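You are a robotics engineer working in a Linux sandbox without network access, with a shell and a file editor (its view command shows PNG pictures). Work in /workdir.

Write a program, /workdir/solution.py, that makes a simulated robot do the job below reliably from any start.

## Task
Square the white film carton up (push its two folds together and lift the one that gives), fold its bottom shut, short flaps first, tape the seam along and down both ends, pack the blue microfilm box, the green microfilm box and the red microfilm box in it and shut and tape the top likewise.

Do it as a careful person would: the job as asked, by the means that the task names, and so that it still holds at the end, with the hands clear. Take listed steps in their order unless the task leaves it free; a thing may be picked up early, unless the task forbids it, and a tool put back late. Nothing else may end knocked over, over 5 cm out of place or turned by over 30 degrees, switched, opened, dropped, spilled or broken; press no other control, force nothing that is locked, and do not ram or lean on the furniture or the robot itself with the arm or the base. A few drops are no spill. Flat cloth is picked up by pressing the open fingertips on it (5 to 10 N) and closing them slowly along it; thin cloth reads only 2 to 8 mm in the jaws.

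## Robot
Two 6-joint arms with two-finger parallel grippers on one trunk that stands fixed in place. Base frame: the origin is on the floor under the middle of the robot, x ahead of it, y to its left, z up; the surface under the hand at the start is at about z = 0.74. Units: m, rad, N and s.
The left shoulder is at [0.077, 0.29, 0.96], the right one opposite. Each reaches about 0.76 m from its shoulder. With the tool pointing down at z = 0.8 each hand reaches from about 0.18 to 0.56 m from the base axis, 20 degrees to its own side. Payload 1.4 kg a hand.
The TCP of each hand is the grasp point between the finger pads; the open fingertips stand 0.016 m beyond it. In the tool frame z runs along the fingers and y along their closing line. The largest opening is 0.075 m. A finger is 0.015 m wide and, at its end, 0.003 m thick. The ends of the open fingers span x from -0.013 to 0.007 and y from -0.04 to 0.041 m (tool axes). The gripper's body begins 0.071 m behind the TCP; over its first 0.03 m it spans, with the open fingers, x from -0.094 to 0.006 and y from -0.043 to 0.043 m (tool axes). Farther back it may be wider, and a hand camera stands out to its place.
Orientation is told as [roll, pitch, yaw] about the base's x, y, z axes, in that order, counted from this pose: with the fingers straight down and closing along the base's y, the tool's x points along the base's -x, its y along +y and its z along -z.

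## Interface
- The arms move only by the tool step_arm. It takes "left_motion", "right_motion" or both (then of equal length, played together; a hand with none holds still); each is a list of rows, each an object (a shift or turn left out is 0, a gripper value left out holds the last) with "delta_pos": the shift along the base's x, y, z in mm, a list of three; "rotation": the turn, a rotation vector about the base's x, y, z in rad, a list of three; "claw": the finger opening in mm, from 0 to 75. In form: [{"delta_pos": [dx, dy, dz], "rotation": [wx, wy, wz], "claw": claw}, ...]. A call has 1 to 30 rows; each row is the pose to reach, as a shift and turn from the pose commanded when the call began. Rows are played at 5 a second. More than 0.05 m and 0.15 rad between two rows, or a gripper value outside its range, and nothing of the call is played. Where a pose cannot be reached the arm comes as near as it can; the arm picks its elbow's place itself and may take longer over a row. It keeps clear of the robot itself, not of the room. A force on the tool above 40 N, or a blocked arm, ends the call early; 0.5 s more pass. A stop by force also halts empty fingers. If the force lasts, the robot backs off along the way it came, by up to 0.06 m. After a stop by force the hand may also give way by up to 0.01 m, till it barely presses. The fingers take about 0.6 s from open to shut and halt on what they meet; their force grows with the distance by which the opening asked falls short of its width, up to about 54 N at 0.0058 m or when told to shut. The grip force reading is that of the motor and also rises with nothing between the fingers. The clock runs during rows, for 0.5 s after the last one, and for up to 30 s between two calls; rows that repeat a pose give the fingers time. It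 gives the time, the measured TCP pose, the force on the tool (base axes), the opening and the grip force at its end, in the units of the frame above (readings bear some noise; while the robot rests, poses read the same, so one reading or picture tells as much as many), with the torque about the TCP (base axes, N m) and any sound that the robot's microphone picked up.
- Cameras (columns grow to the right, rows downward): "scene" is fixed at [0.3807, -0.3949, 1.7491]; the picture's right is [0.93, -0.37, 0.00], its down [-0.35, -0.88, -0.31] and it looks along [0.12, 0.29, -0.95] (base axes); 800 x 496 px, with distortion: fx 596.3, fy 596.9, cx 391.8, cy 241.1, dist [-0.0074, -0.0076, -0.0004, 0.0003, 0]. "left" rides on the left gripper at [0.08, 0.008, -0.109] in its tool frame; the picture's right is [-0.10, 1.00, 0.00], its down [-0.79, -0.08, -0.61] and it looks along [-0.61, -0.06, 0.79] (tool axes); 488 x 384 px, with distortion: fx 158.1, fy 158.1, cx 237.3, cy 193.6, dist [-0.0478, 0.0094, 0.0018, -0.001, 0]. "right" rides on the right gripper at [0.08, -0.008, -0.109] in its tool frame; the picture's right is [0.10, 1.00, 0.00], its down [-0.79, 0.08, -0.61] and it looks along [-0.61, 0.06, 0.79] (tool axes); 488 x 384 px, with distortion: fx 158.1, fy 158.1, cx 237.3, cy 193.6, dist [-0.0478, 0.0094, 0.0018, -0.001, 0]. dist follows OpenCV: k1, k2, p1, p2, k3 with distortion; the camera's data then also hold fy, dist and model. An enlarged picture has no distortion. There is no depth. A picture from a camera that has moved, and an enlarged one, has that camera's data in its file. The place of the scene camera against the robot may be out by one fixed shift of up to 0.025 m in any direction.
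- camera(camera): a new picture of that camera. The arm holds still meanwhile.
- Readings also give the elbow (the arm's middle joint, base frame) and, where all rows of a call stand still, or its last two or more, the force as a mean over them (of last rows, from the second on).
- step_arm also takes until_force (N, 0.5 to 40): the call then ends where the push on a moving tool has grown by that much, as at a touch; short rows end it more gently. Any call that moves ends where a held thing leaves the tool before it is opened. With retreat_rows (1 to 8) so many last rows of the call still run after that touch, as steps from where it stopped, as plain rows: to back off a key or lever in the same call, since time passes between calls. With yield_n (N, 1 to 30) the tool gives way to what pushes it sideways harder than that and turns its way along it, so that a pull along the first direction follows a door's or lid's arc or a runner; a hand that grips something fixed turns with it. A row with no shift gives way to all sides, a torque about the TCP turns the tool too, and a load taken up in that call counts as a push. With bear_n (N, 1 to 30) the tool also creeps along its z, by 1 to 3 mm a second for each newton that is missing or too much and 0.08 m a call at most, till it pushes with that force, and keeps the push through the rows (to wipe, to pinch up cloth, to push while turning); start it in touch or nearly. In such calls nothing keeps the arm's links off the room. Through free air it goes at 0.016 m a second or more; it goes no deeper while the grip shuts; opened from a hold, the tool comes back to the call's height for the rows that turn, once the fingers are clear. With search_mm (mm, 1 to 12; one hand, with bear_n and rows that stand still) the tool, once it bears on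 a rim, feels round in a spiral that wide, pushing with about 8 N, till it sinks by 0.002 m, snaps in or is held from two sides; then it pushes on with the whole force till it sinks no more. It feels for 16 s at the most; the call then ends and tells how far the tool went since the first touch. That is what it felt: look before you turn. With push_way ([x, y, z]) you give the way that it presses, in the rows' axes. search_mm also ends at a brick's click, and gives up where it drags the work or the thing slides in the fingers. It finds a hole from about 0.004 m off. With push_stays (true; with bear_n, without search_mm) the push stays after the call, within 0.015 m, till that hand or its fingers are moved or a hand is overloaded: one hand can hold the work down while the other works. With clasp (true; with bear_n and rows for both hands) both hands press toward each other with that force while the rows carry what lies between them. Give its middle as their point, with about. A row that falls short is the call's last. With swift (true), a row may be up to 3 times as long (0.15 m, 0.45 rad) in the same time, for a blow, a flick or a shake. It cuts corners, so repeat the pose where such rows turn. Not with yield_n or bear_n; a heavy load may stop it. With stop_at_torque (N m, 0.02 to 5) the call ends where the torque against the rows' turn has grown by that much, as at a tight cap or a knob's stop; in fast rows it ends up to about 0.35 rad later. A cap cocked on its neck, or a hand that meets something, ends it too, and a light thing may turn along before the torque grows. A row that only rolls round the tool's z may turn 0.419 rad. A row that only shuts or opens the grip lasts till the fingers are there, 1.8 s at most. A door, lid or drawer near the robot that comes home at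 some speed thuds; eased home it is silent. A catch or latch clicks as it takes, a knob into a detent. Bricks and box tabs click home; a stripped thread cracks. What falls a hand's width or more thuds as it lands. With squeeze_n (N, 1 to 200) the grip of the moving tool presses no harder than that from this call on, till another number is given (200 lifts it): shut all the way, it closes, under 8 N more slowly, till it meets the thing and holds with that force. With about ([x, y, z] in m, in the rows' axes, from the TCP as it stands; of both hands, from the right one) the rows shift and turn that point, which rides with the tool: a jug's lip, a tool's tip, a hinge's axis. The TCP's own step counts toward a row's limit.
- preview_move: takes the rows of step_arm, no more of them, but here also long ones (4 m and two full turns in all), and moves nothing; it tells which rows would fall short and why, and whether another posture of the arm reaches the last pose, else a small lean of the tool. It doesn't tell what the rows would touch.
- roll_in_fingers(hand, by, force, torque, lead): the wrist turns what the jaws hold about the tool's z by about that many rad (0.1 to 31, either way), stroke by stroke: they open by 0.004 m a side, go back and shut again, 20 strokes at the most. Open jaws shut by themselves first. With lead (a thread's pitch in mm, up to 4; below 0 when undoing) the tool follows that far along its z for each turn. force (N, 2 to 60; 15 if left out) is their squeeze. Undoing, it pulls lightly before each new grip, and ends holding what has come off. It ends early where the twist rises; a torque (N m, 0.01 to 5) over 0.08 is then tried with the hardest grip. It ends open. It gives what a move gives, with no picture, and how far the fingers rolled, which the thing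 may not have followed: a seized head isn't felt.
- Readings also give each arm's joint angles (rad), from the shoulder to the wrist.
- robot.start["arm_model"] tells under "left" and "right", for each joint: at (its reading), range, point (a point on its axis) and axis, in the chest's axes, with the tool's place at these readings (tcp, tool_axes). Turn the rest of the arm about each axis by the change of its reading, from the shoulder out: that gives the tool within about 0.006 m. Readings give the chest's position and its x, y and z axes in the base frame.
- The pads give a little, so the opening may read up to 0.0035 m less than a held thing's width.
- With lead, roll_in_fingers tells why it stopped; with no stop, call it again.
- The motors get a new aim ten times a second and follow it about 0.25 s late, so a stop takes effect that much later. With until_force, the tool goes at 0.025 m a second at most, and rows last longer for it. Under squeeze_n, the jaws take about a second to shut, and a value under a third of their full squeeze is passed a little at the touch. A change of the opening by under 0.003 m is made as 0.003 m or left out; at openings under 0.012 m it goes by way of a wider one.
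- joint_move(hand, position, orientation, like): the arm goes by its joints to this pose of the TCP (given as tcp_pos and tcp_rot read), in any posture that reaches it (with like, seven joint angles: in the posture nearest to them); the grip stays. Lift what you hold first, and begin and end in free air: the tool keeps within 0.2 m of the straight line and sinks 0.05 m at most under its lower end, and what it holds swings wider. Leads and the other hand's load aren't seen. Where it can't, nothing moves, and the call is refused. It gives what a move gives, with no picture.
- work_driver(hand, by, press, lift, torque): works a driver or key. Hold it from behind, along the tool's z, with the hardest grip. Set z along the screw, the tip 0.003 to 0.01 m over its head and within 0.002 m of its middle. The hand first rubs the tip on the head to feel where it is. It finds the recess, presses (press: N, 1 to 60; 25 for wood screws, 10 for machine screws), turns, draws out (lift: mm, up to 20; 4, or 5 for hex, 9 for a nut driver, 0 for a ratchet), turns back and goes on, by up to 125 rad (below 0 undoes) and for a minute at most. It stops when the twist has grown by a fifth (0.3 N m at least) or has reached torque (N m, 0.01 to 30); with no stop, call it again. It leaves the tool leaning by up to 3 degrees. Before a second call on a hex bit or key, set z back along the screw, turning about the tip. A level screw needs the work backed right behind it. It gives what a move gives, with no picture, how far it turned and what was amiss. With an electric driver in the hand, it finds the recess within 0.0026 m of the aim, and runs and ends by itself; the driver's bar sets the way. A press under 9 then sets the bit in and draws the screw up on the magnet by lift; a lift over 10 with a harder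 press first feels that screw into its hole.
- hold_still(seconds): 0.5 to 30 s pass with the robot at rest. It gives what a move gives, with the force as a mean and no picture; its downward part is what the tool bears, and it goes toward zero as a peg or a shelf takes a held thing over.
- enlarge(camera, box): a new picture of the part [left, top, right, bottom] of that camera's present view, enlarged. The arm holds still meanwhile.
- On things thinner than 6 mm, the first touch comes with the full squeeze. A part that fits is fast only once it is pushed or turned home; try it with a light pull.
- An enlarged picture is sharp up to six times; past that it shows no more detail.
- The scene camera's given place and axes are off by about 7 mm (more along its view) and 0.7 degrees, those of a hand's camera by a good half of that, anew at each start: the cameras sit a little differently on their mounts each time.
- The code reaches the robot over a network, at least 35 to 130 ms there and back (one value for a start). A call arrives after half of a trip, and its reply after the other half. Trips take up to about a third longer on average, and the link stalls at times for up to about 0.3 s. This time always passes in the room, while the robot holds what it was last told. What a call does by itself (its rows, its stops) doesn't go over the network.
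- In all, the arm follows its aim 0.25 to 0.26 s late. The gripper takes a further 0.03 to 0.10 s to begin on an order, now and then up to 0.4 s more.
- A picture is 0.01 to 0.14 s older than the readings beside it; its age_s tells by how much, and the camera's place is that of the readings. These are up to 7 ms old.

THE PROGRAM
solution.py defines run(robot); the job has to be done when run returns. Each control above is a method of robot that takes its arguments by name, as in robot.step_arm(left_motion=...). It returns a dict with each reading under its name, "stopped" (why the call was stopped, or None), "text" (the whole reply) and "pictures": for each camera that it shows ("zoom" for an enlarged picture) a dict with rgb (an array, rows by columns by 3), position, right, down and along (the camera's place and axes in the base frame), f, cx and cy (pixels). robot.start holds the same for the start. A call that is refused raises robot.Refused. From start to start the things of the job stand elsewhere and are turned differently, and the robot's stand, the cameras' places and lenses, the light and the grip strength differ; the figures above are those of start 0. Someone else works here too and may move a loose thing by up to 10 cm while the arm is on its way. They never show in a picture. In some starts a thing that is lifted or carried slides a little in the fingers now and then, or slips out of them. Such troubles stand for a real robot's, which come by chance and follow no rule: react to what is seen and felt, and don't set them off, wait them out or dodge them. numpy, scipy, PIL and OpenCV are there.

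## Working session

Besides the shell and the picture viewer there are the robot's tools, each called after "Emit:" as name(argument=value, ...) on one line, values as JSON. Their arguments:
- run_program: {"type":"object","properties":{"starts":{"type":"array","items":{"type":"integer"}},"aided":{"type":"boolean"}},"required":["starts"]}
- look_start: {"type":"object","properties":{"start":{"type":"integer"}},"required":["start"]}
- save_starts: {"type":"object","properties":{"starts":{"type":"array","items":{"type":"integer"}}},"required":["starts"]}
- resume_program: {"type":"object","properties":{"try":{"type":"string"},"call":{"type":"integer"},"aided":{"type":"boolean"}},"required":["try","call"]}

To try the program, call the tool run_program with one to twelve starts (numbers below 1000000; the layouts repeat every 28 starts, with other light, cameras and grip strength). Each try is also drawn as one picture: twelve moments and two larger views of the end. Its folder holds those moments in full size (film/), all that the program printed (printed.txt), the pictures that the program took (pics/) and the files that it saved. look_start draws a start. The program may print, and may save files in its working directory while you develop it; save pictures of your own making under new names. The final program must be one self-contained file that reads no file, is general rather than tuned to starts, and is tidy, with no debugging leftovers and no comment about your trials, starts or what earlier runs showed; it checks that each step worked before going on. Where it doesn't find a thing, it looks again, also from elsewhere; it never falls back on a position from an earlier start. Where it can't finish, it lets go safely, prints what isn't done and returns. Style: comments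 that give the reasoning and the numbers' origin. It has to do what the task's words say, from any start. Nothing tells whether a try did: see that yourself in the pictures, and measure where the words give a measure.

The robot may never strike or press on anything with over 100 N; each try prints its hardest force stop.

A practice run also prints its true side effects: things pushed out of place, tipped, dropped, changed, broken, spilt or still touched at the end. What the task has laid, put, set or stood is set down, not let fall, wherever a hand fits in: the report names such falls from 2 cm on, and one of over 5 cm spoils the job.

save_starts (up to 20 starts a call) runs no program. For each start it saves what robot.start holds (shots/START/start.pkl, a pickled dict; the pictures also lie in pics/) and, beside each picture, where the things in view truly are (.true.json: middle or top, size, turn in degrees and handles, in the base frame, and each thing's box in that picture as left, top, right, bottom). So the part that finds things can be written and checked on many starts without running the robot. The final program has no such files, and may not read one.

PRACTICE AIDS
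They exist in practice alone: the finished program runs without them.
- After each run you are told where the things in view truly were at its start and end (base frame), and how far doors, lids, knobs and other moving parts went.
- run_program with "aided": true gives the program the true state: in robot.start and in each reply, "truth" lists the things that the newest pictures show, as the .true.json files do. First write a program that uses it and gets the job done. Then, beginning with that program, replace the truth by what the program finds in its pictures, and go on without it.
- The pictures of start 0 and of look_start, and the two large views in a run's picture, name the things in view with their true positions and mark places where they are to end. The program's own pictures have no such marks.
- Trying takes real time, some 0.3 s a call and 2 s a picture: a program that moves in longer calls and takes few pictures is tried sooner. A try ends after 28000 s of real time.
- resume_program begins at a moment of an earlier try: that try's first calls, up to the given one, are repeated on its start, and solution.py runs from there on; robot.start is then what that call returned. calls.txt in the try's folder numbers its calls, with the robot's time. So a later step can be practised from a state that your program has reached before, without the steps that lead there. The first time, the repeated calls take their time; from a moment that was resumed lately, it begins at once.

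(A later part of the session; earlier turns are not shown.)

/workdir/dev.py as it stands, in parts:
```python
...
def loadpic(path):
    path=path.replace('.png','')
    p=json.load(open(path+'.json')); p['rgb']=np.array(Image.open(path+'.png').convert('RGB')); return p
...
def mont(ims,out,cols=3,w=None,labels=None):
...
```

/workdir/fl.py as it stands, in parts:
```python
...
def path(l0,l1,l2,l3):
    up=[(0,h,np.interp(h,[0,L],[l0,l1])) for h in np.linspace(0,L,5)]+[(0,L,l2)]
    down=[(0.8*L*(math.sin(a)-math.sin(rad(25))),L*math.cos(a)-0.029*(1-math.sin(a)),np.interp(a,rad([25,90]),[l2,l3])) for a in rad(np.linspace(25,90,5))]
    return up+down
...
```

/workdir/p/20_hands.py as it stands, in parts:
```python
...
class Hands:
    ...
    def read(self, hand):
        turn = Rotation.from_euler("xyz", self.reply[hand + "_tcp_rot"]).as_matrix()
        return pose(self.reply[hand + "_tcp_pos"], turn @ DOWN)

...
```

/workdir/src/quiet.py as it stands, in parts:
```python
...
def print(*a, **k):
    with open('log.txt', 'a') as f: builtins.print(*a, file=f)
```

View /workdir/runs/118_start174/film.png

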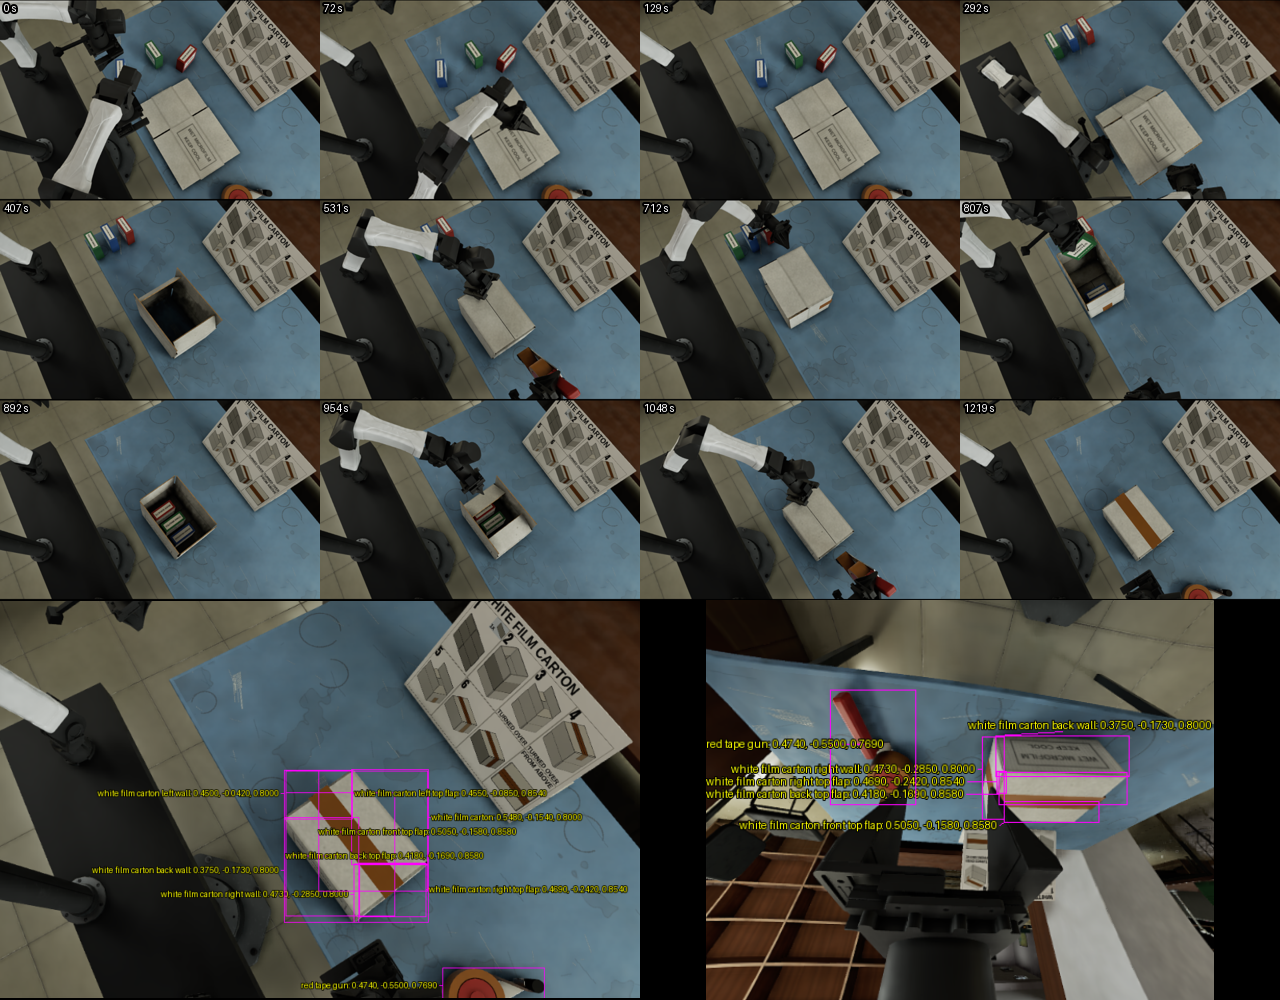

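```bash
cd /workdir; for d in runs/118_*; do echo $d $(wc -l < $d/calls.txt) rip=$(grep -ci rip $d/calls.txt) thud=$(grep -ci thud $d/calls.txt) ; done; grep -vE "step_arm$|camera$|hold_still$" runs/118_start174/calls.txt | head -40; ls runs/118_start174/pics | tr '\n' ' '; sed -n 1,60p dev.py
```

```text
runs/118_start174 581 rip=0 thud=0
runs/118_start175 582 rip=0 thud=0
runs/118_start176 581 rip=0 thud=0
runs/118_start177 576 rip=0 thud=0
runs/118_start178 584 rip=0 thud=0
runs/118_start179 593 rip=0 thud=0
runs/118_start180 578 rip=0 thud=0
runs/118_start181 577 rip=0 thud=0
runs/118_start182 578 rip=0 thud=0
runs/118_start183 581 rip=0 thud=0
runs/118_start184 576 rip=0 thud=0
runs/118_start185 572 rip=0 thud=0
000_left.json 000_left.png 000_right.json 000_right.png 000_scene.json 000_scene.png 004_scene.json 004_scene.png 005_scene.json 005_scene.png 011_scene.json 011_scene.png 012_left.json 012_left.png 015_scene.json 015_scene.png 016_left.json 016_left.png 019_scene.json 019_scene.png 020_left.json 020_left.png 023_scene.json 023_scene.png 024_left.json 024_left.png 027_scene.json 027_scene.png 028_left.json 028_left.png 032_scene.json 032_scene.png 033_left.json 033_left.png 037_scene.json 037_scene.png 038_left.json 038_left.png 041_scene.json 041_scene.png 042_left.json 042_left.png 049_scene.json 049_scene.png 050_right.json 050_right.png 054_scene.json 054_scene.png 055_right.json 055_right.png 059_scene.json 059_scene.png 060_right.json 060_right.png 063_scene.json 063_scene.png 064_right.json 064_right.png 068_scene.json 068_scene.png 069_right.json 069_right.png 072_scene.json 072_scene.png 073_right.json 073_right.png 077_scene.json 077_scene.png 078_right.json 078_right.png 082_scene.json 082_scene.png 083_right.json 083_right.png 085_scene.json 085_scene.png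 086_scene.json 086_scene.png 087_scene.json 087_scene.png 088_scene.json 088_scene.png 090_right.json 090_right.png 093_right.json 093_right.png 106_right.json 106_right.png 109_left.json 109_left.png 123_left.json 123_left.png 125_left.json 125_left.png 139_left.json 139_left.png 142_left.json 142_left.png 155_left.json 155_left.png 156_scene.json 156_scene.png 159_scene.json 159_scene.png 170_scene.json 170_scene.png 173_scene.json 173_scene.png 188_scene.json 188_scene.png 192_scene.json 192_scene.png 202_scene.json 202_scene.png 205_scene.json 205_scene.png 213_scene.json 213_scene.png 216_scene.json 216_scene.png 223_scene.json 223_scene.png 226_scene.json 226_scene.png 258_scene.json 258_scene.png 260_right.json 260_right.png 264_right.json 264_right.png 266_right.json 266_right.png 268_scene.json 268_scene.png 269_right.json 269_right.png 270_right.json 270_right.png 290_right.json 290_right.png 331_right.json 331_right.png 355_right.json 355_right.png 356_scene.json 356_scene.png 358_scene.json 358_scene.png 361_scene.json 361_scene.png 364_scene.json 364_scene.png 375_scene.json 375_scene.png 379_scene.json 379_scene.png 388_scene.json 388_scene.png 390_left.json 390_left.png 396_scene.json 396_scene.png 406_left.json 406_left.png 412_scene.json 412_scene.png 421_left.json 421_left.png 427_scene.json 427_scene.png 436_scene.json 436_scene.png 439_scene.json 439_scene.png 449_scene.json 449_scene.png 452_scene.json 452_scene.png 459_scene.json 459_scene.png 462_scene.json 462_scene.png 468_scene.json 468_scene.png 471_scene.json 471_scene.png 502_scene.json 502_scene.png 504_right.json 504_right.png 508_right.json 508_right.png 510_right.json 510_right.png 512_scene.json 512_scene.png 513_right.json 513_right.png 514_right.json 514_right.png 532_right.json 532_right.png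 574_right.json 574_right.png 598_right.json 598_right.png 599_scene.json 599_scene.png 602_right.json 602_right.png 614_right.json 614_right.png import json,pickle,glob,os,sys,time,itertools
from PIL import Image
for f in sorted(glob.glob('/workdir/p/*.py')): exec(compile(open(f).read(),f,'exec'))
if os.path.exists('/workdir/v/a.jpg'): os.remove('/workdir/v/a.jpg')
np.set_printoptions(precision=3, suppress=True, linewidth=220)
def loadpic(path):
    path=path.replace('.png','')
    p=json.load(open(path+'.json')); p['rgb']=np.array(Image.open(path+'.png').convert('RGB')); return p
def start(s): return pickle.load(open(f'/workdir/shots/{s}/start.pkl','rb'))
def last(n=0): return sorted(glob.glob('/workdir/runs/*'),key=os.path.getmtime)[-1-n]
def mont(ims,out,cols=3,w=None,labels=None):
    ims=[np.array(Image.open(i).convert('RGB')) if isinstance(i,str) else i for i in ims]
    w=w or ims[0].shape[1]
    ims=[cv2.resize(i,(w,int(i.shape[0]*w/i.shape[1])),interpolation=cv2.INTER_AREA if w<i.shape[1] else cv2.INTER_CUBIC) for i in ims]
    h=max(i.shape[0] for i in ims); R=(len(ims)+cols-1)//cols
    W=np.zeros((R*h,cols*w,3),np.uint8)
    for k,i in enumerate(ims):
        if i.ndim==2: i=np.dstack([i]*3)
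        i=i.copy()
        if labels: cv2.putText(i,str(labels[k]),(3,14),0,0.5,(255,255,0),1)
        W[k//cols*h:k//cols*h+i.shape[0],k%cols*w:k%cols*w+w]=i
    Image.fromarray(W).save('/workdir/v/'+out,quality=90)
S6=start(6); A={h:Arm(S6,h) for h in HANDS}
def calls(d):
    """all logged calls of a run folder, pictures lazily attached as ['file']"""
    f=open(d+'/calls.pkl','rb'); L=[]
    try:
        while 1: L.append(pickle.load(f))
    except Exception: pass
    F=sorted([p for p in glob.glob(d+'/pics/*.png') if int(os.path.basename(p).split('_')[0])],key=lambda p:int(os.path.basename(p).split('_')[0]))
    C=[c for c in L if c['name'] in ('camera','enlarge')]
    for c,p in (zip(C,F) if L[0]['t']<1 else zip(C[::-1],F[::-1])): c['file']=p
    T={}; R={}
    for c in L:
        c['dir']=d; R={**R,**c['reply']}; c['reply']={**R,'truth':c['reply'].get('truth',[])}
        T=dict(T); T.update({t['name'].replace('white film ',''):t for t in c['reply'].get('truth',[])}); c['truth']=T
    return L
def tool(r,h): return pose(r[h+'_tcp_pos'],Rotation.from_euler('xyz',r[h+'_tcp_rot']).as_matrix()@DOWN)
def undist(p): return cv2.undistort(p['rgb'],np.array([[p['f'],0,p['cx']],[0,p.get('fy',p['f']),p['cy']],[0,0,1]]),np.array(p.get('dist',np.zeros(5)),float))
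def draw(im,v,parts,col=(255,255,0),k=1):
    for q in parts: cv2.polylines(im,[cv2.convexHull(np.int32(16*((np.clip(v.px(q),-2000,2000)+0.5)*k-0.5)))],True,col,1,cv2.LINE_AA,4)
    return im
PAL={'table':(60,110,160),'white':(255,255,255),'blue':(0,0,255),'green':(0,255,0),'red':(255,0,0),'orange':(255,160,0)}
def classes(v):
    im=np.zeros(v.shape+(3,),np.uint8)
    for n,c in PAL.items(): im[v.colour[n]]=c
    im[~v.open]//=2
    return im
def log(*a): print(*a)
def job_at(c,s=6):
    class R: pass
    r=R(); r.start=pickle.load(open(c['dir']+'/start.pk','rb')); b=Job(r); b.reply=c['reply']
    for k,v in pickle.loads(c['belief']).items(): setattr(b,k,Carton(**v[1]) if isinstance(v,tuple) and len(v)==2 and isinstance(v[0],str) and v[0]=='Carton' else v)
    if hasattr(b,'zeros'):
        for h in HANDS: b.arm[h].at=b.model[h].at-b.zeros[h]
    return b
def rundir(r): return sorted(glob.glob('/workdir/runs/%s*'%r))[0]
def pics(r,tag=''): return [c for c in calls(rundir(r)) if 'file' in c and tag in c['tag']]
def view_at(c):
    b=job_at(c); p=loadpic(c['file']); cam=c['file'].split('_')[-1][:-4]
```

```bash
cd /workdir; cat > ver.py <<'E'
import glob,os,sys
exec(open('dev.py').read())
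R=sorted(glob.glob('runs/118_*'))
def seq(d): 
    F=sorted(glob.glob(d+'/pics/*.png'),key=lambda p:(int(os.path.basename(p).split('_')[0]),p))
    return F
for d in R:
    F=seq(d); print(d[-3:],' '.join(os.path.basename(f)[:-4].replace('_scene','s').replace('_right','r').replace('_left','l') for f in F[-52:]))
E
python3 ver.py
```

```text
174 188s 192s 202s 205s 213s 216s 223s 226s 258s 260r 264r 266r 268s 269r 270r 290r 331r 355r 356s 358s 361s 364s 375s 379s 388s 390l 396s 406l 412s 421l 427s 436s 439s 449s 452s 459s 462s 468s 471s 502s 504r 508r 510r 512s 513r 514r 532r 574r 598r 599s 602r 614r
175 192s 196s 206s 209s 217s 220s 227s 230s 262s 264r 268r 270r 272s 273r 274r 294r 335r 360r 361s 363s 366s 369s 380s 384s 393s 395l 401s 411l 417s 426l 432s 441s 444s 453s 456s 463s 466s 472s 475s 506s 508r 512r 514r 516s 517r 518r 536r 577r 602r 603s 606r 618r
176 189s 193s 203s 206s 214s 217s 225s 228s 260s 262r 266r 268r 270s 271r 272r 289r 332r 357r 358s 360s 363s 366s 376s 380s 389s 391l 397s 407l 413s 422l 428s 437s 440s 450s 453s 460s 463s 470s 473s 504s 506r 510r 512r 514s 515r 516r 532r 574r 599r 600s 602r 614r
177 185s 188s 198s 201s 209s 212s 219s 222s 254s 256r 260r 262r 264s 265r 266r 283r 326r 351r 352s 354s 357s 360s 371s 375s 384s 386l 392s 402l 408s 417l 423s 432s 435s 445s 448s 455s 458s 464s 467s 498s 500r 504r 506r 508s 509r 510r 527r 569r 594r 595s 598r 610r
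178 197s 201s 211s 214s 222s 225s 232s 235s 267s 269r 273r 275r 277s 278r 279r 298r 339r 364r 365s 367s 371s 374s 385s 389s 398s 400l 406s 416l 422s 431l 437s 446s 449s 459s 462s 469s 472s 478s 481s 512s 514r 518r 520r 522s 523r 524r 541r 582r 607r 608s 610r 622r
179 200s 204s 214s 217s 225s 228s 236s 239s 271s 273r 277r 279r 281s 282r 283r 301r 343r 368r 369s 371s 375s 378s 389s 393s 402s 404l 410s 420l 426s 435l 441s 450s 453s 463s 466s 473s 476s 483s 486s 517s 519r 523r 525r 527s 528r 529r 546r 588r 612r 613s 615r 627r
180 190s 194s 204s 207s 214s 217s 224s 227s 259s 261r 265r 267r 269s 270r 271r 289r 331r 355r 356s 358s 362s 365s 376s 380s 390s 392l 398s 408l 414s 423l 429s 437s 440s 449s 452s 458s 461s 467s 470s 501s 503r 507r 509r 511s 512r 513r 530r 572r 598r 599s 601r 613r
181 188s 192s 202s 205s 213s 216s 222s 225s 257s 259r 263r 265r 267s 268r 269r 289r 330r 354r 355s 357s 360s 363s 374s 378s 387s 389l 395s 405l 411s 420l 426s 435s 438s 448s 451s 458s 461s 467s 470s 501s 503r 507r 509r 511s 512r 513r 531r 572r 596r 597s 600r 612r
182 188s 192s 202s 205s 213s 216s 223s 226s 258s 260r 264r 266r 268s 269r 270r 289r 330r 354r 355s 357s 360s 363s 373s 377s 386s 388l 394s 404l 410s 419l 425s 434s 437s 447s 450s 457s 460s 467s 470s 501s 503r 507r 509r 511s 512r 513r 530r 572r 597r 598s 601r 613r
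183 193s 197s 207s 210s 218s 221s 229s 232s 264s 266r 270r 272r 274s 275r 276r 293r 336r 361r 362s 364s 367s 370s 381s 385s 394s 396l 402s 412l 418s 425l 431s 440s 443s 453s 456s 463s 466s 473s 476s 507s 509r 513r 515r 517s 518r 519r 536r 577r 601r 602s 604r 616r
184 189s 193s 203s 206s 214s 217s 225s 228s 260s 262r 266r 268r 270s 271r 272r 287r 328r 351r 352s 354s 358s 361s 372s 376s 385s 387l 393s 403l 409s 418l 424s 433s 436s 446s 449s 456s 459s 466s 469s 500s 502r 506r 508r 510s 511r 512r 528r 570r 594r 595s 597r 609r
185 188s 198s 201s 208s 211s 218s 221s 253s 255r 259r 261r 263s 264r 265r 282r 325r 350r 351s 352s 354s 357s 360s 371s 375s 384s 386l 392s 402l 408s 417l 423s 432s 435s 444s 447s 454s 457s 463s 466s 497s 499r 503r 505r 507s 508r 509r 525r 567r 591r 592s 595r 607r
```

```bash
cd /workdir; cat > ver.py <<'E'
import glob,os,sys
exec(open('dev.py').read())
R=sorted(glob.glob('runs/118_*'))
def seq(d): 
    return sorted(glob.glob(d+'/pics/*.png'),key=lambda p:(int(os.path.basename(p).split('_')[0]),p))
def crop(f,half=130):
    p=loadpic(f); pos=np.array(p['position']); d=np.array([0.45,-0.14,0.83])-pos
    u=p['cx']+p['f']*(d@np.array(p['right']))/(d@np.array(p['along'])); v=p['cy']+p['f']*(d@np.array(p['down']))/(d@np.array(p['along']))
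    im=cv2.copyMakeBorder(p['rgb'],300,300,300,300,0); u=int(u)+300; v=int(v)+300
    return im[v-half:v+half,u-half:u+half]
for name,idx in (('bottom',-34),('packed',-21),('top',-3)):
    mont([crop(seq(d)[idx]) for d in R],name+'.jpg',4,w=340,labels=[d[-3:]+' '+os.path.basename(seq(d)[idx]) for d in R])
E
python3 ver.py
```

```text
(no output)
```

View /workdir/v/bottom.jpg

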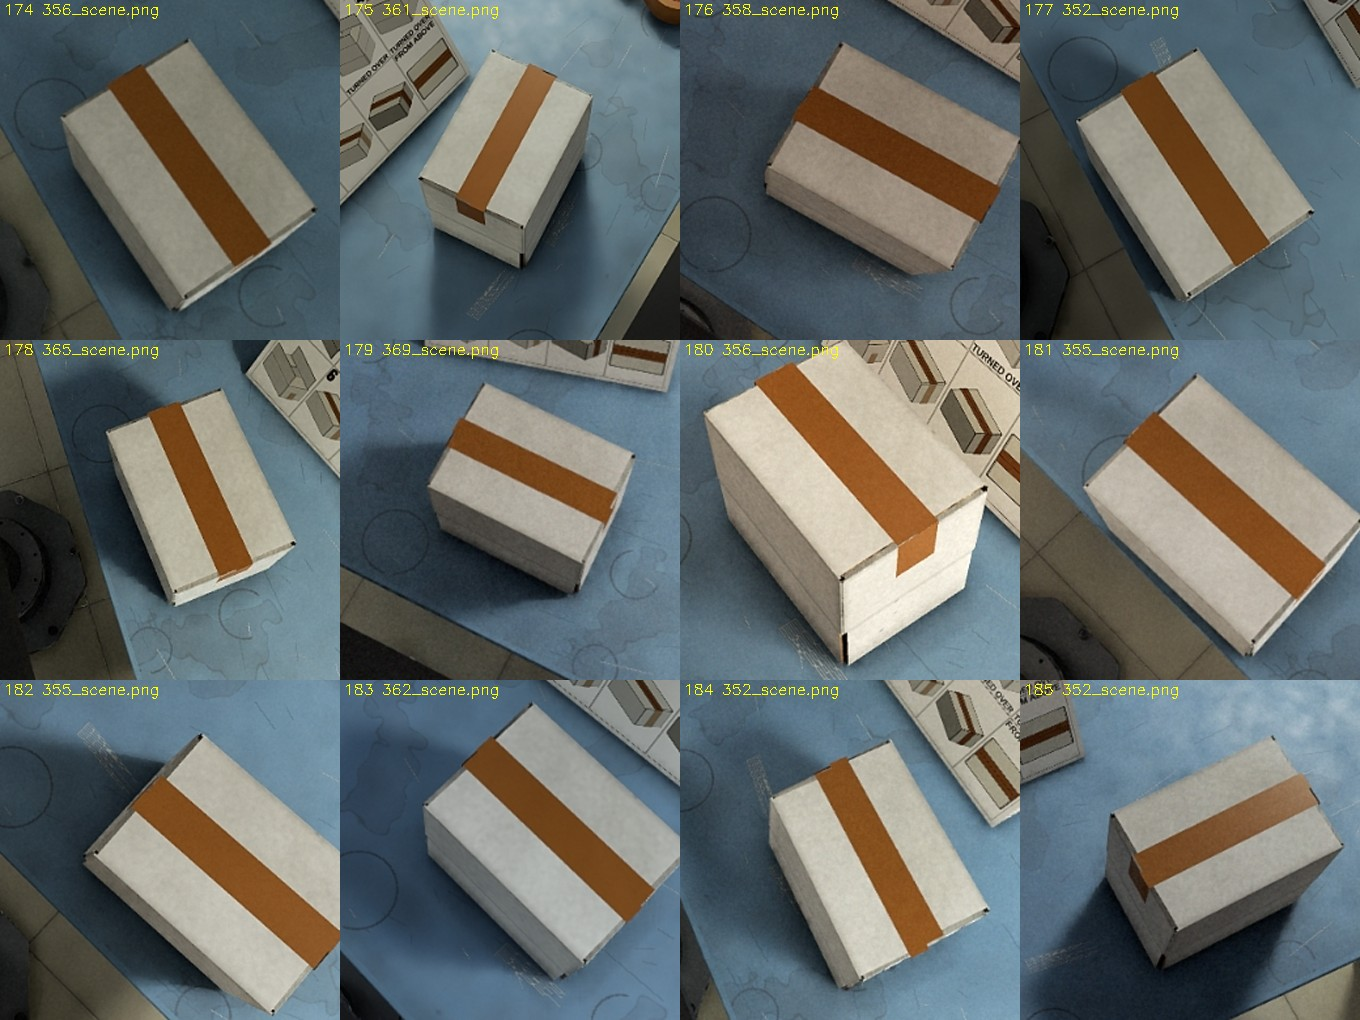

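View /workdir/v/packed.jpg

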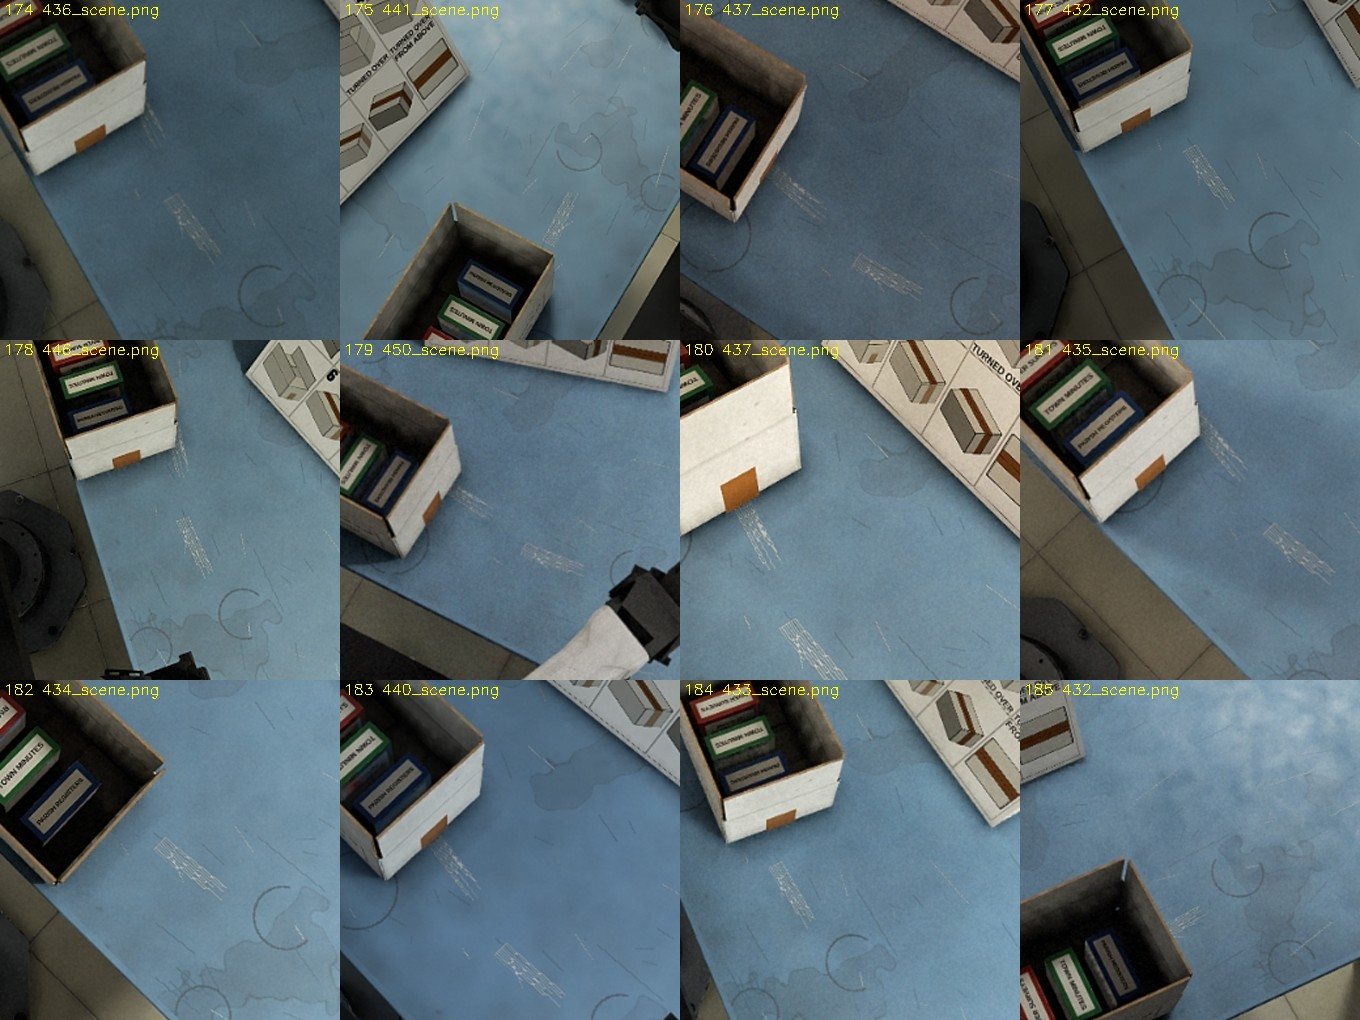

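View /workdir/v/top.jpg

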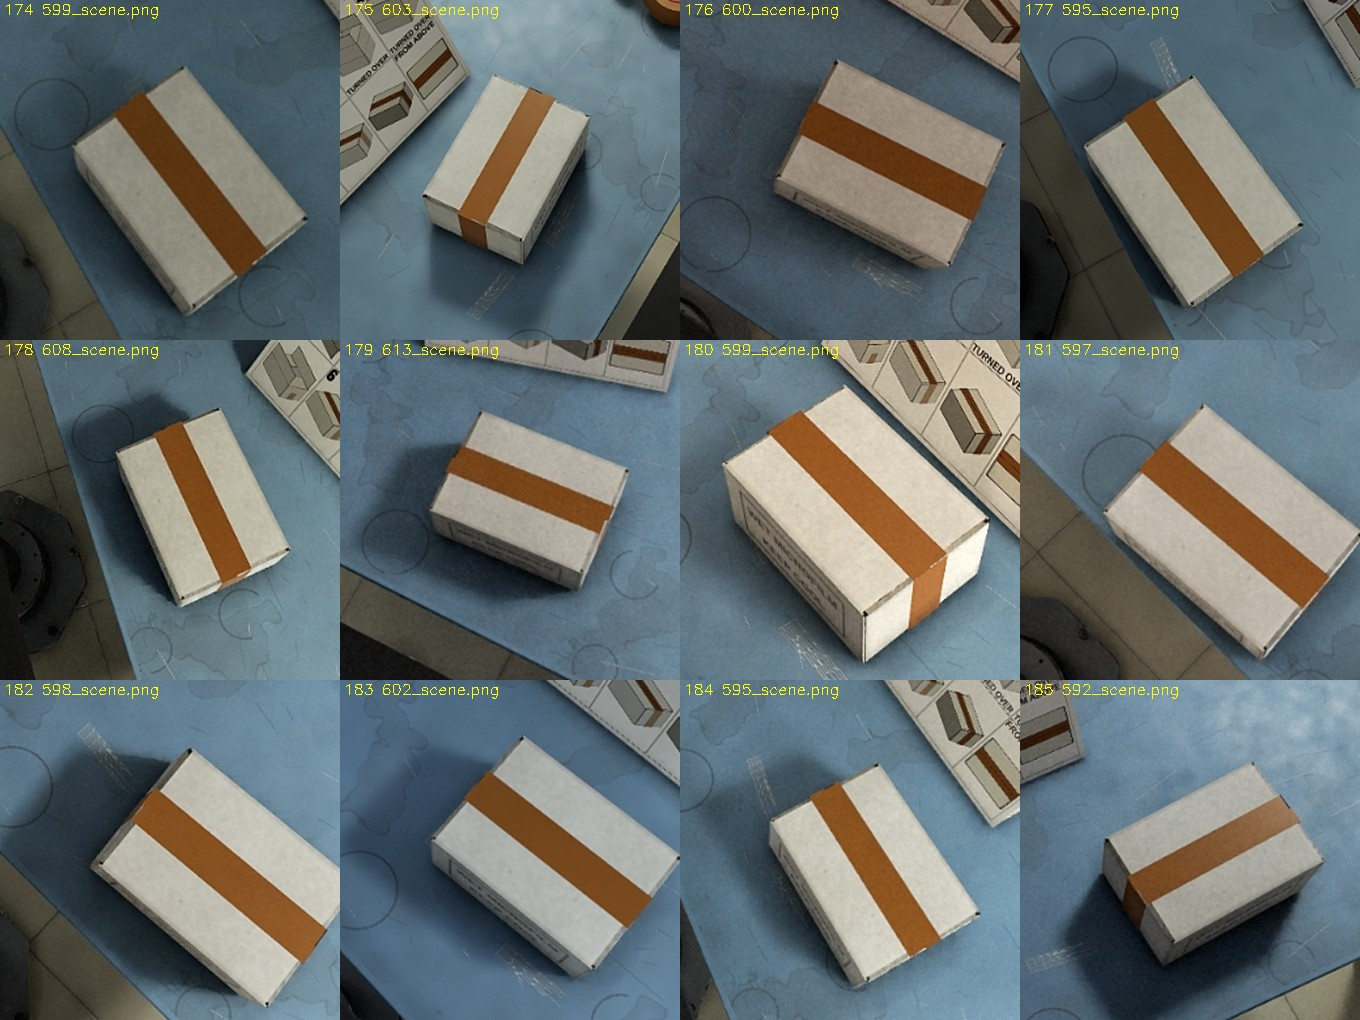

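```bash
cd /workdir; cat > ver2.py <<'E'
exec(open('ver.py').read().split('def crop')[0])
def crop(f,at,half=130):
    p=loadpic(f); pos=np.array(p['position']); d=np.array(at)-pos
    u=p['cx']+p['f']*(d@np.array(p['right']))/(d@np.array(p['along'])); v=p['cy']+p['f']*(d@np.array(p['down']))/(d@np.array(p['along']))
    im=cv2.copyMakeBorder(p['rgb'],300,300,300,300,0); u=int(u)+300; v=int(v)+300
    return np.uint8(255*(im[v-half:v+half,u-half:u+half]/255.)**0.7)
mont([crop(seq(d)[-21],[0.40,0.10,0.83]) for d in R],'packed.jpg',4,w=340,labels=[d[-3:] for d in R])
F=seq(R[0]); mont([F[i] for i in (-37,-36,-35,-6,-5,-4,-2,-1)],'ends.jpg',4,w=400,labels=[os.path.basename(F[i]) for i in (-37,-36,-35,-6,-5,-4,-2,-1)])
E
python3 ver2.py
```

```text
(no output)
```

View /workdir/v/packed.jpg

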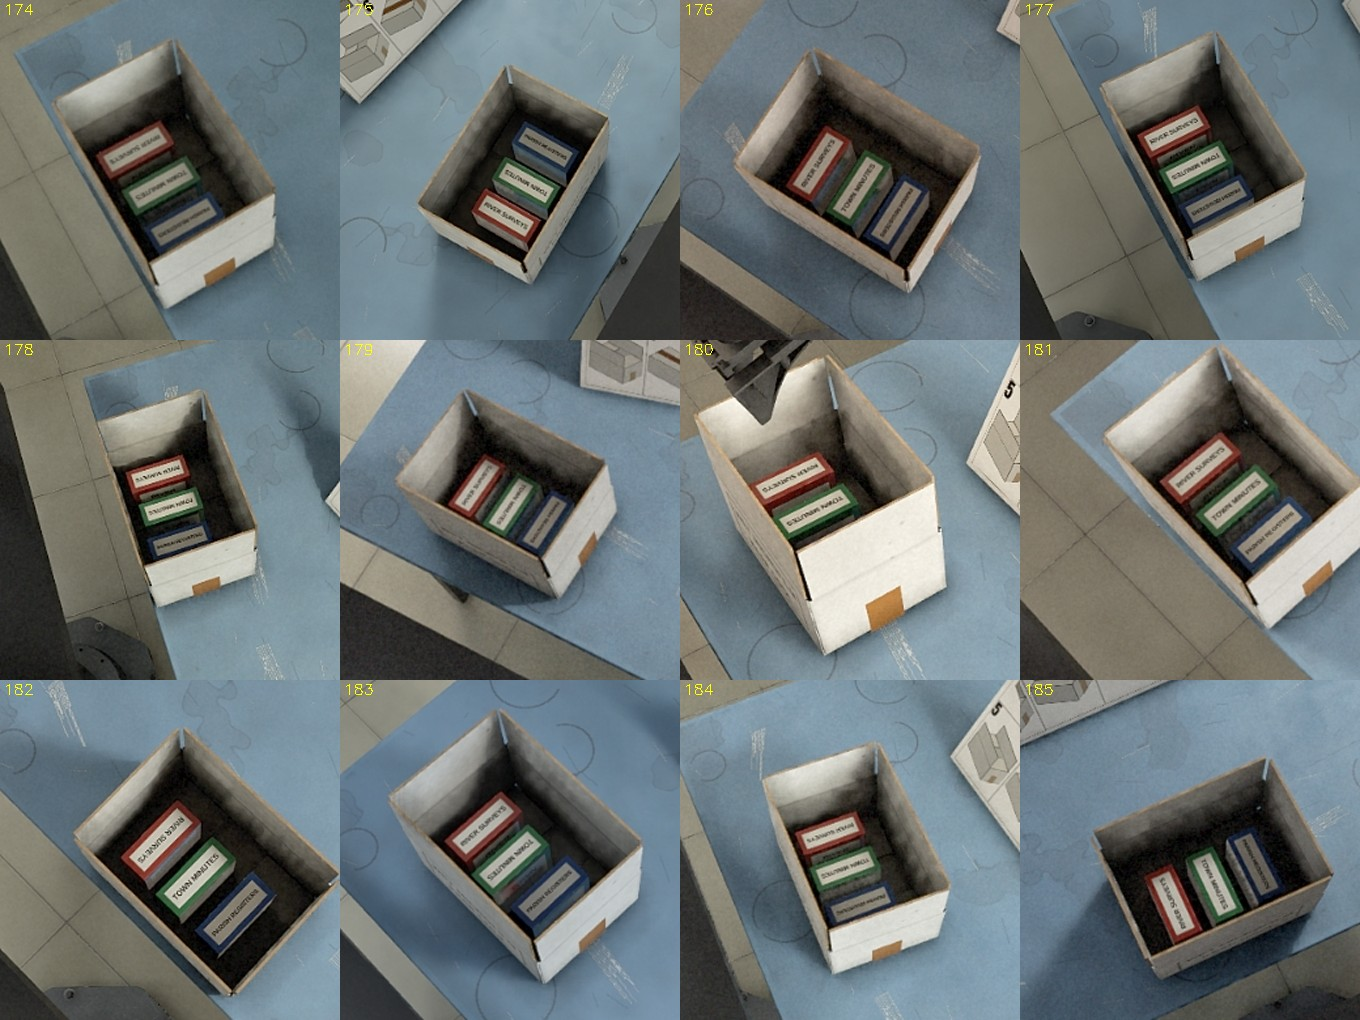

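View /workdir/v/ends.jpg

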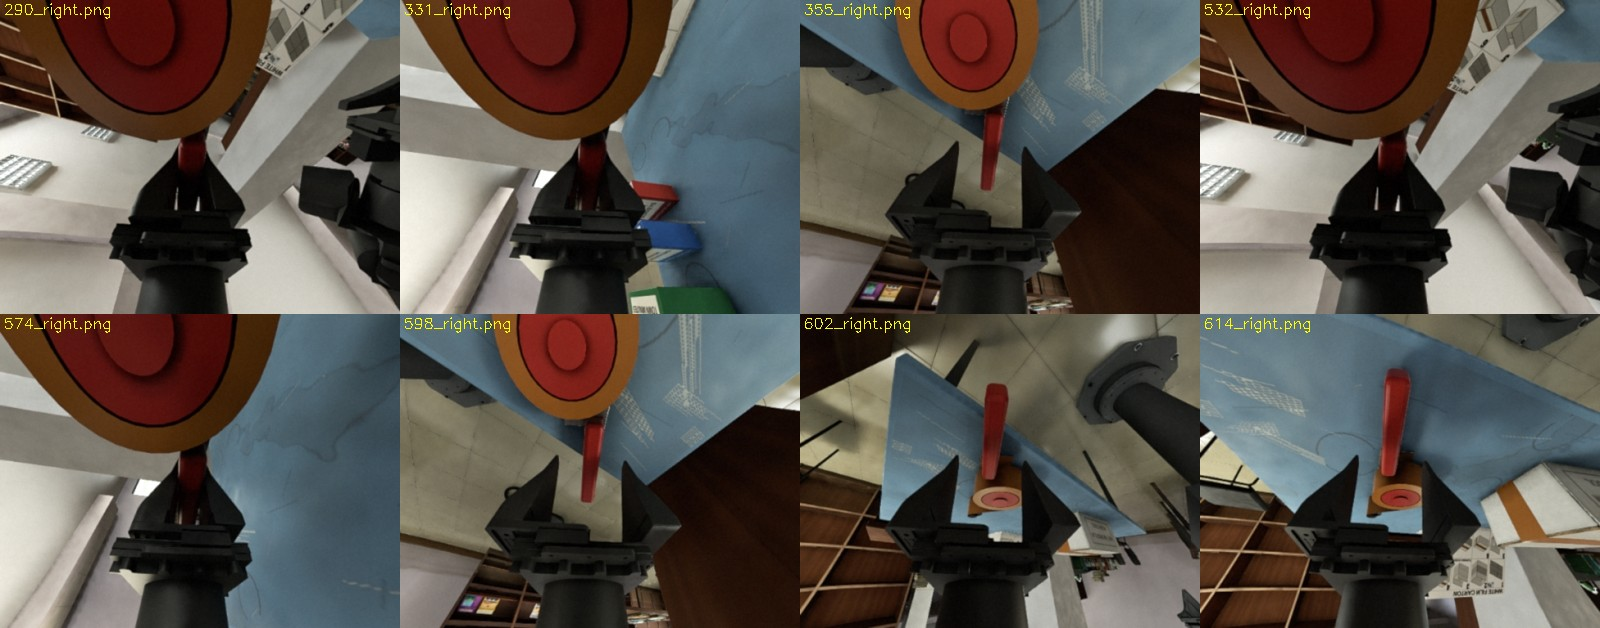

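```bash
cd /workdir; cat > ver3.py <<'E'
exec(open('ver.py').read().split('def crop')[0])
def g(f): return np.uint8(255*(np.array(Image.open(f).convert('RGB'))/255.)**0.8)
mont([g(seq(d)[-1])[60:330,200:] for d in R],'right_end.jpg',4,w=340,labels=[d[-3:] for d in R])
F=seq(R[6]); I=(-27,-26,-25,-24,-23,-22); mont([g(F[i]) for i in I],'s180.jpg',3,w=500,labels=[os.path.basename(F[i]) for i in I])
E
python3 ver3.py; grep -n "def \|^class " solution.py | sed -n 60,200p
```

```text
460:    def clearance(self, hand, poses, shape, room, margin=0.06):
469:    def gap(self, hand, name, T=None):
474:    def back_off(self, hand):
483:    def withdraw(self, hand, claw=None):
489:    def travel(self, hand, goal, claw=None, ignore=(), margin=0.025, step=0.04):
502:        def gaps(q):
511:        def free(q):
542:class Carton:
553:    def middle(self):
560:    def top(self):
564:    def plates(self):
599:class Kind:
621:def leaning(side, lean, pitch=0.0, turn=0.0):
628:def on_flap(out, crease, angle, r):
635:def fork(side, angle):
642:def creaser(side, angle):
650:def presser(height):
656:def flap_grip(side):
662:def prod(side, gap):
669:def edge_grip(slant, bend=0.0):
676:def long_grip(side, angle):
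684:def anchor(angle, lift=0.0):
690:def holder(angle, lift=0.0):
698:def steadier(lift=0.0):
706:def clasp(side, slant, turn):
713:def gun_grip(flip, x, lean=0, tilt=0):
722:def box_grip(flip, x=0.0, lean=0, tilt=0, depth=0.014):
727:def gun_at(y, z, lean, roll=0):
737:def block(T, half):
741:def drum(middle, radius, half):
746:def placed(parts):
750:def grown(mask, pixels):
756:def patches(mask, least):
763:class View:
771:    def __init__(self, picture, fix, bare, tint=None):
808:    def fill(self, pixels):
811:    def px(self, points):
815:    def on_level(self, pixels, z):
821:    def cover(self, parts):
829:    def ahead(self, part):
836:    def cover_balls(self, balls, extra):
844:    def votes(self, wanted, hidden=False, doubtful=False):
849:    def total(self, votes, parts):
862:    def share(self, votes, part, unseen=0.0):
868:    def area(self, part):
871:    def match(self, votes, parts):
882:def climb(score, start, steps, rounds=5):
901:def xy_yaw(T):
905:def best_pose(score, guesses, rounds):
907:    def at(p):
914:def fit_pose(view, terms, guesses, rounds=5):
920:def find_tips(view, empty, T):
929:    def end(pixels):
957:def nudge(p):
961:class Sightings:
965:    def __init__(self, arms, scene, place):
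970:    def add_outline(self, view, posture):
979:    def off_outline(eye, rays, sheet):
990:    def unpack(self, x):
996:    def misfits(self, x):
1000:        def tool(hand, q, T):
1007:    def solve(self):
1015:            def weighed(x):
1042:def carton_parts(carton):
1046:def turned(x, y, z, count, period):
1050:def spot_box(view, colour, near=None):
1054:    def labels(T):
1095:def spot_gun(view, others, level, near=None):
1106:    def score(T):
1131:def spot_hub(view, T):
1138:def sight_gaps(eye, points, balls):
1146:class Eyes(Hands):
1149:    def __init__(self, robot):
1161:    def things(self):
1171:    def obstacles(self):
1181:    def arm_balls(self):
1184:    def view(self, camera="scene"):
1191:    def spot(self, name, camera, near=None):
1200:        def others(*names):
1210:    def bare(self, view):
1215:    def carton_votes(self, view):
1223:    def step_aside(self, points=WORK_AREA):
1226:            def hiding(q):
1235:    def postures(self, hand, empty, count=8):
1262:    def calibrate(self):
1293:    def read_table(self, view):
1313:    def fit_carton(self, view, shapes, wide=False):
1324:    def find_carton(self, enough=0.3):
1336:    def check_carton(self):
1346:    def find(self, name):
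1362:    def check_boxes(self, view):
1373:def clear_of_head(grips, opening, gap):
1399:def settled(grip):
1404:class Carrier(Eyes):
1407:    def __init__(self, robot):
1412:    def fits(self, name, T, grip, room, least):
1417:    def first_fit(self, name, T, grips):
1421:    def grip(self, name, choose, thinner=0.006):
1463:    def lift(self, hand):
1467:    def take(self, name, choose):
1471:    def check_grip(self, hand):
1476:    def lower(self, hand, T):
1485:    def set_down(self, hand, T):
1499:    def release(self, hand):
1503:    def shift(self, name, grips, choices):
1507:        def choose(T):
1514:    def plan_shift(self, name, T, grips, choices):
1524:    def free(self, name, places, gap):
1529:    def bring_gun(self, *choices):
1554:    def pull_gun(self):
1565:    def leave_gun(self):
1570:    def turn_gun_over(self):
1579:        def tool(along, up, lean):
1603:class Taper:
1608:    def __init__(self, hands, top):
1614:    def hub(self):
1617:    def watch(self, most=0.04):
1628:    def roller(self):
1631:    def tool(self, point, shift=0.0):
1634:    def aim(self, point, out=EZ, lift=0.0, force=0.0):
1637:    def height(self, point, out):
1641:    def lead(self, *aims):
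1648:    def feel(self, point, out, start=0.016):
1659:    def press(self, point, out):
1667:    def lay(self, points, out, total):
1709:class Job(Carrier):
1710:    def __init__(self, robot):
1715:    def flat_place(self):
1719:    def standing_place(self):
1724:    def packing_place(self):
1727:    def survey(self):
1739:    def park_gun(self):
1744:    def park_boxes(self):
1753:        def parked(colour, T):
1779:    def drag(self):
1789:            def tip(hand, place, height, force=0.0):
1813:    def look(self):
1818:    def square(self):
1828:        def left(x, z):
1831:        def right(point, angle=0):
1836:        def arc(angle, r=0.155):
```

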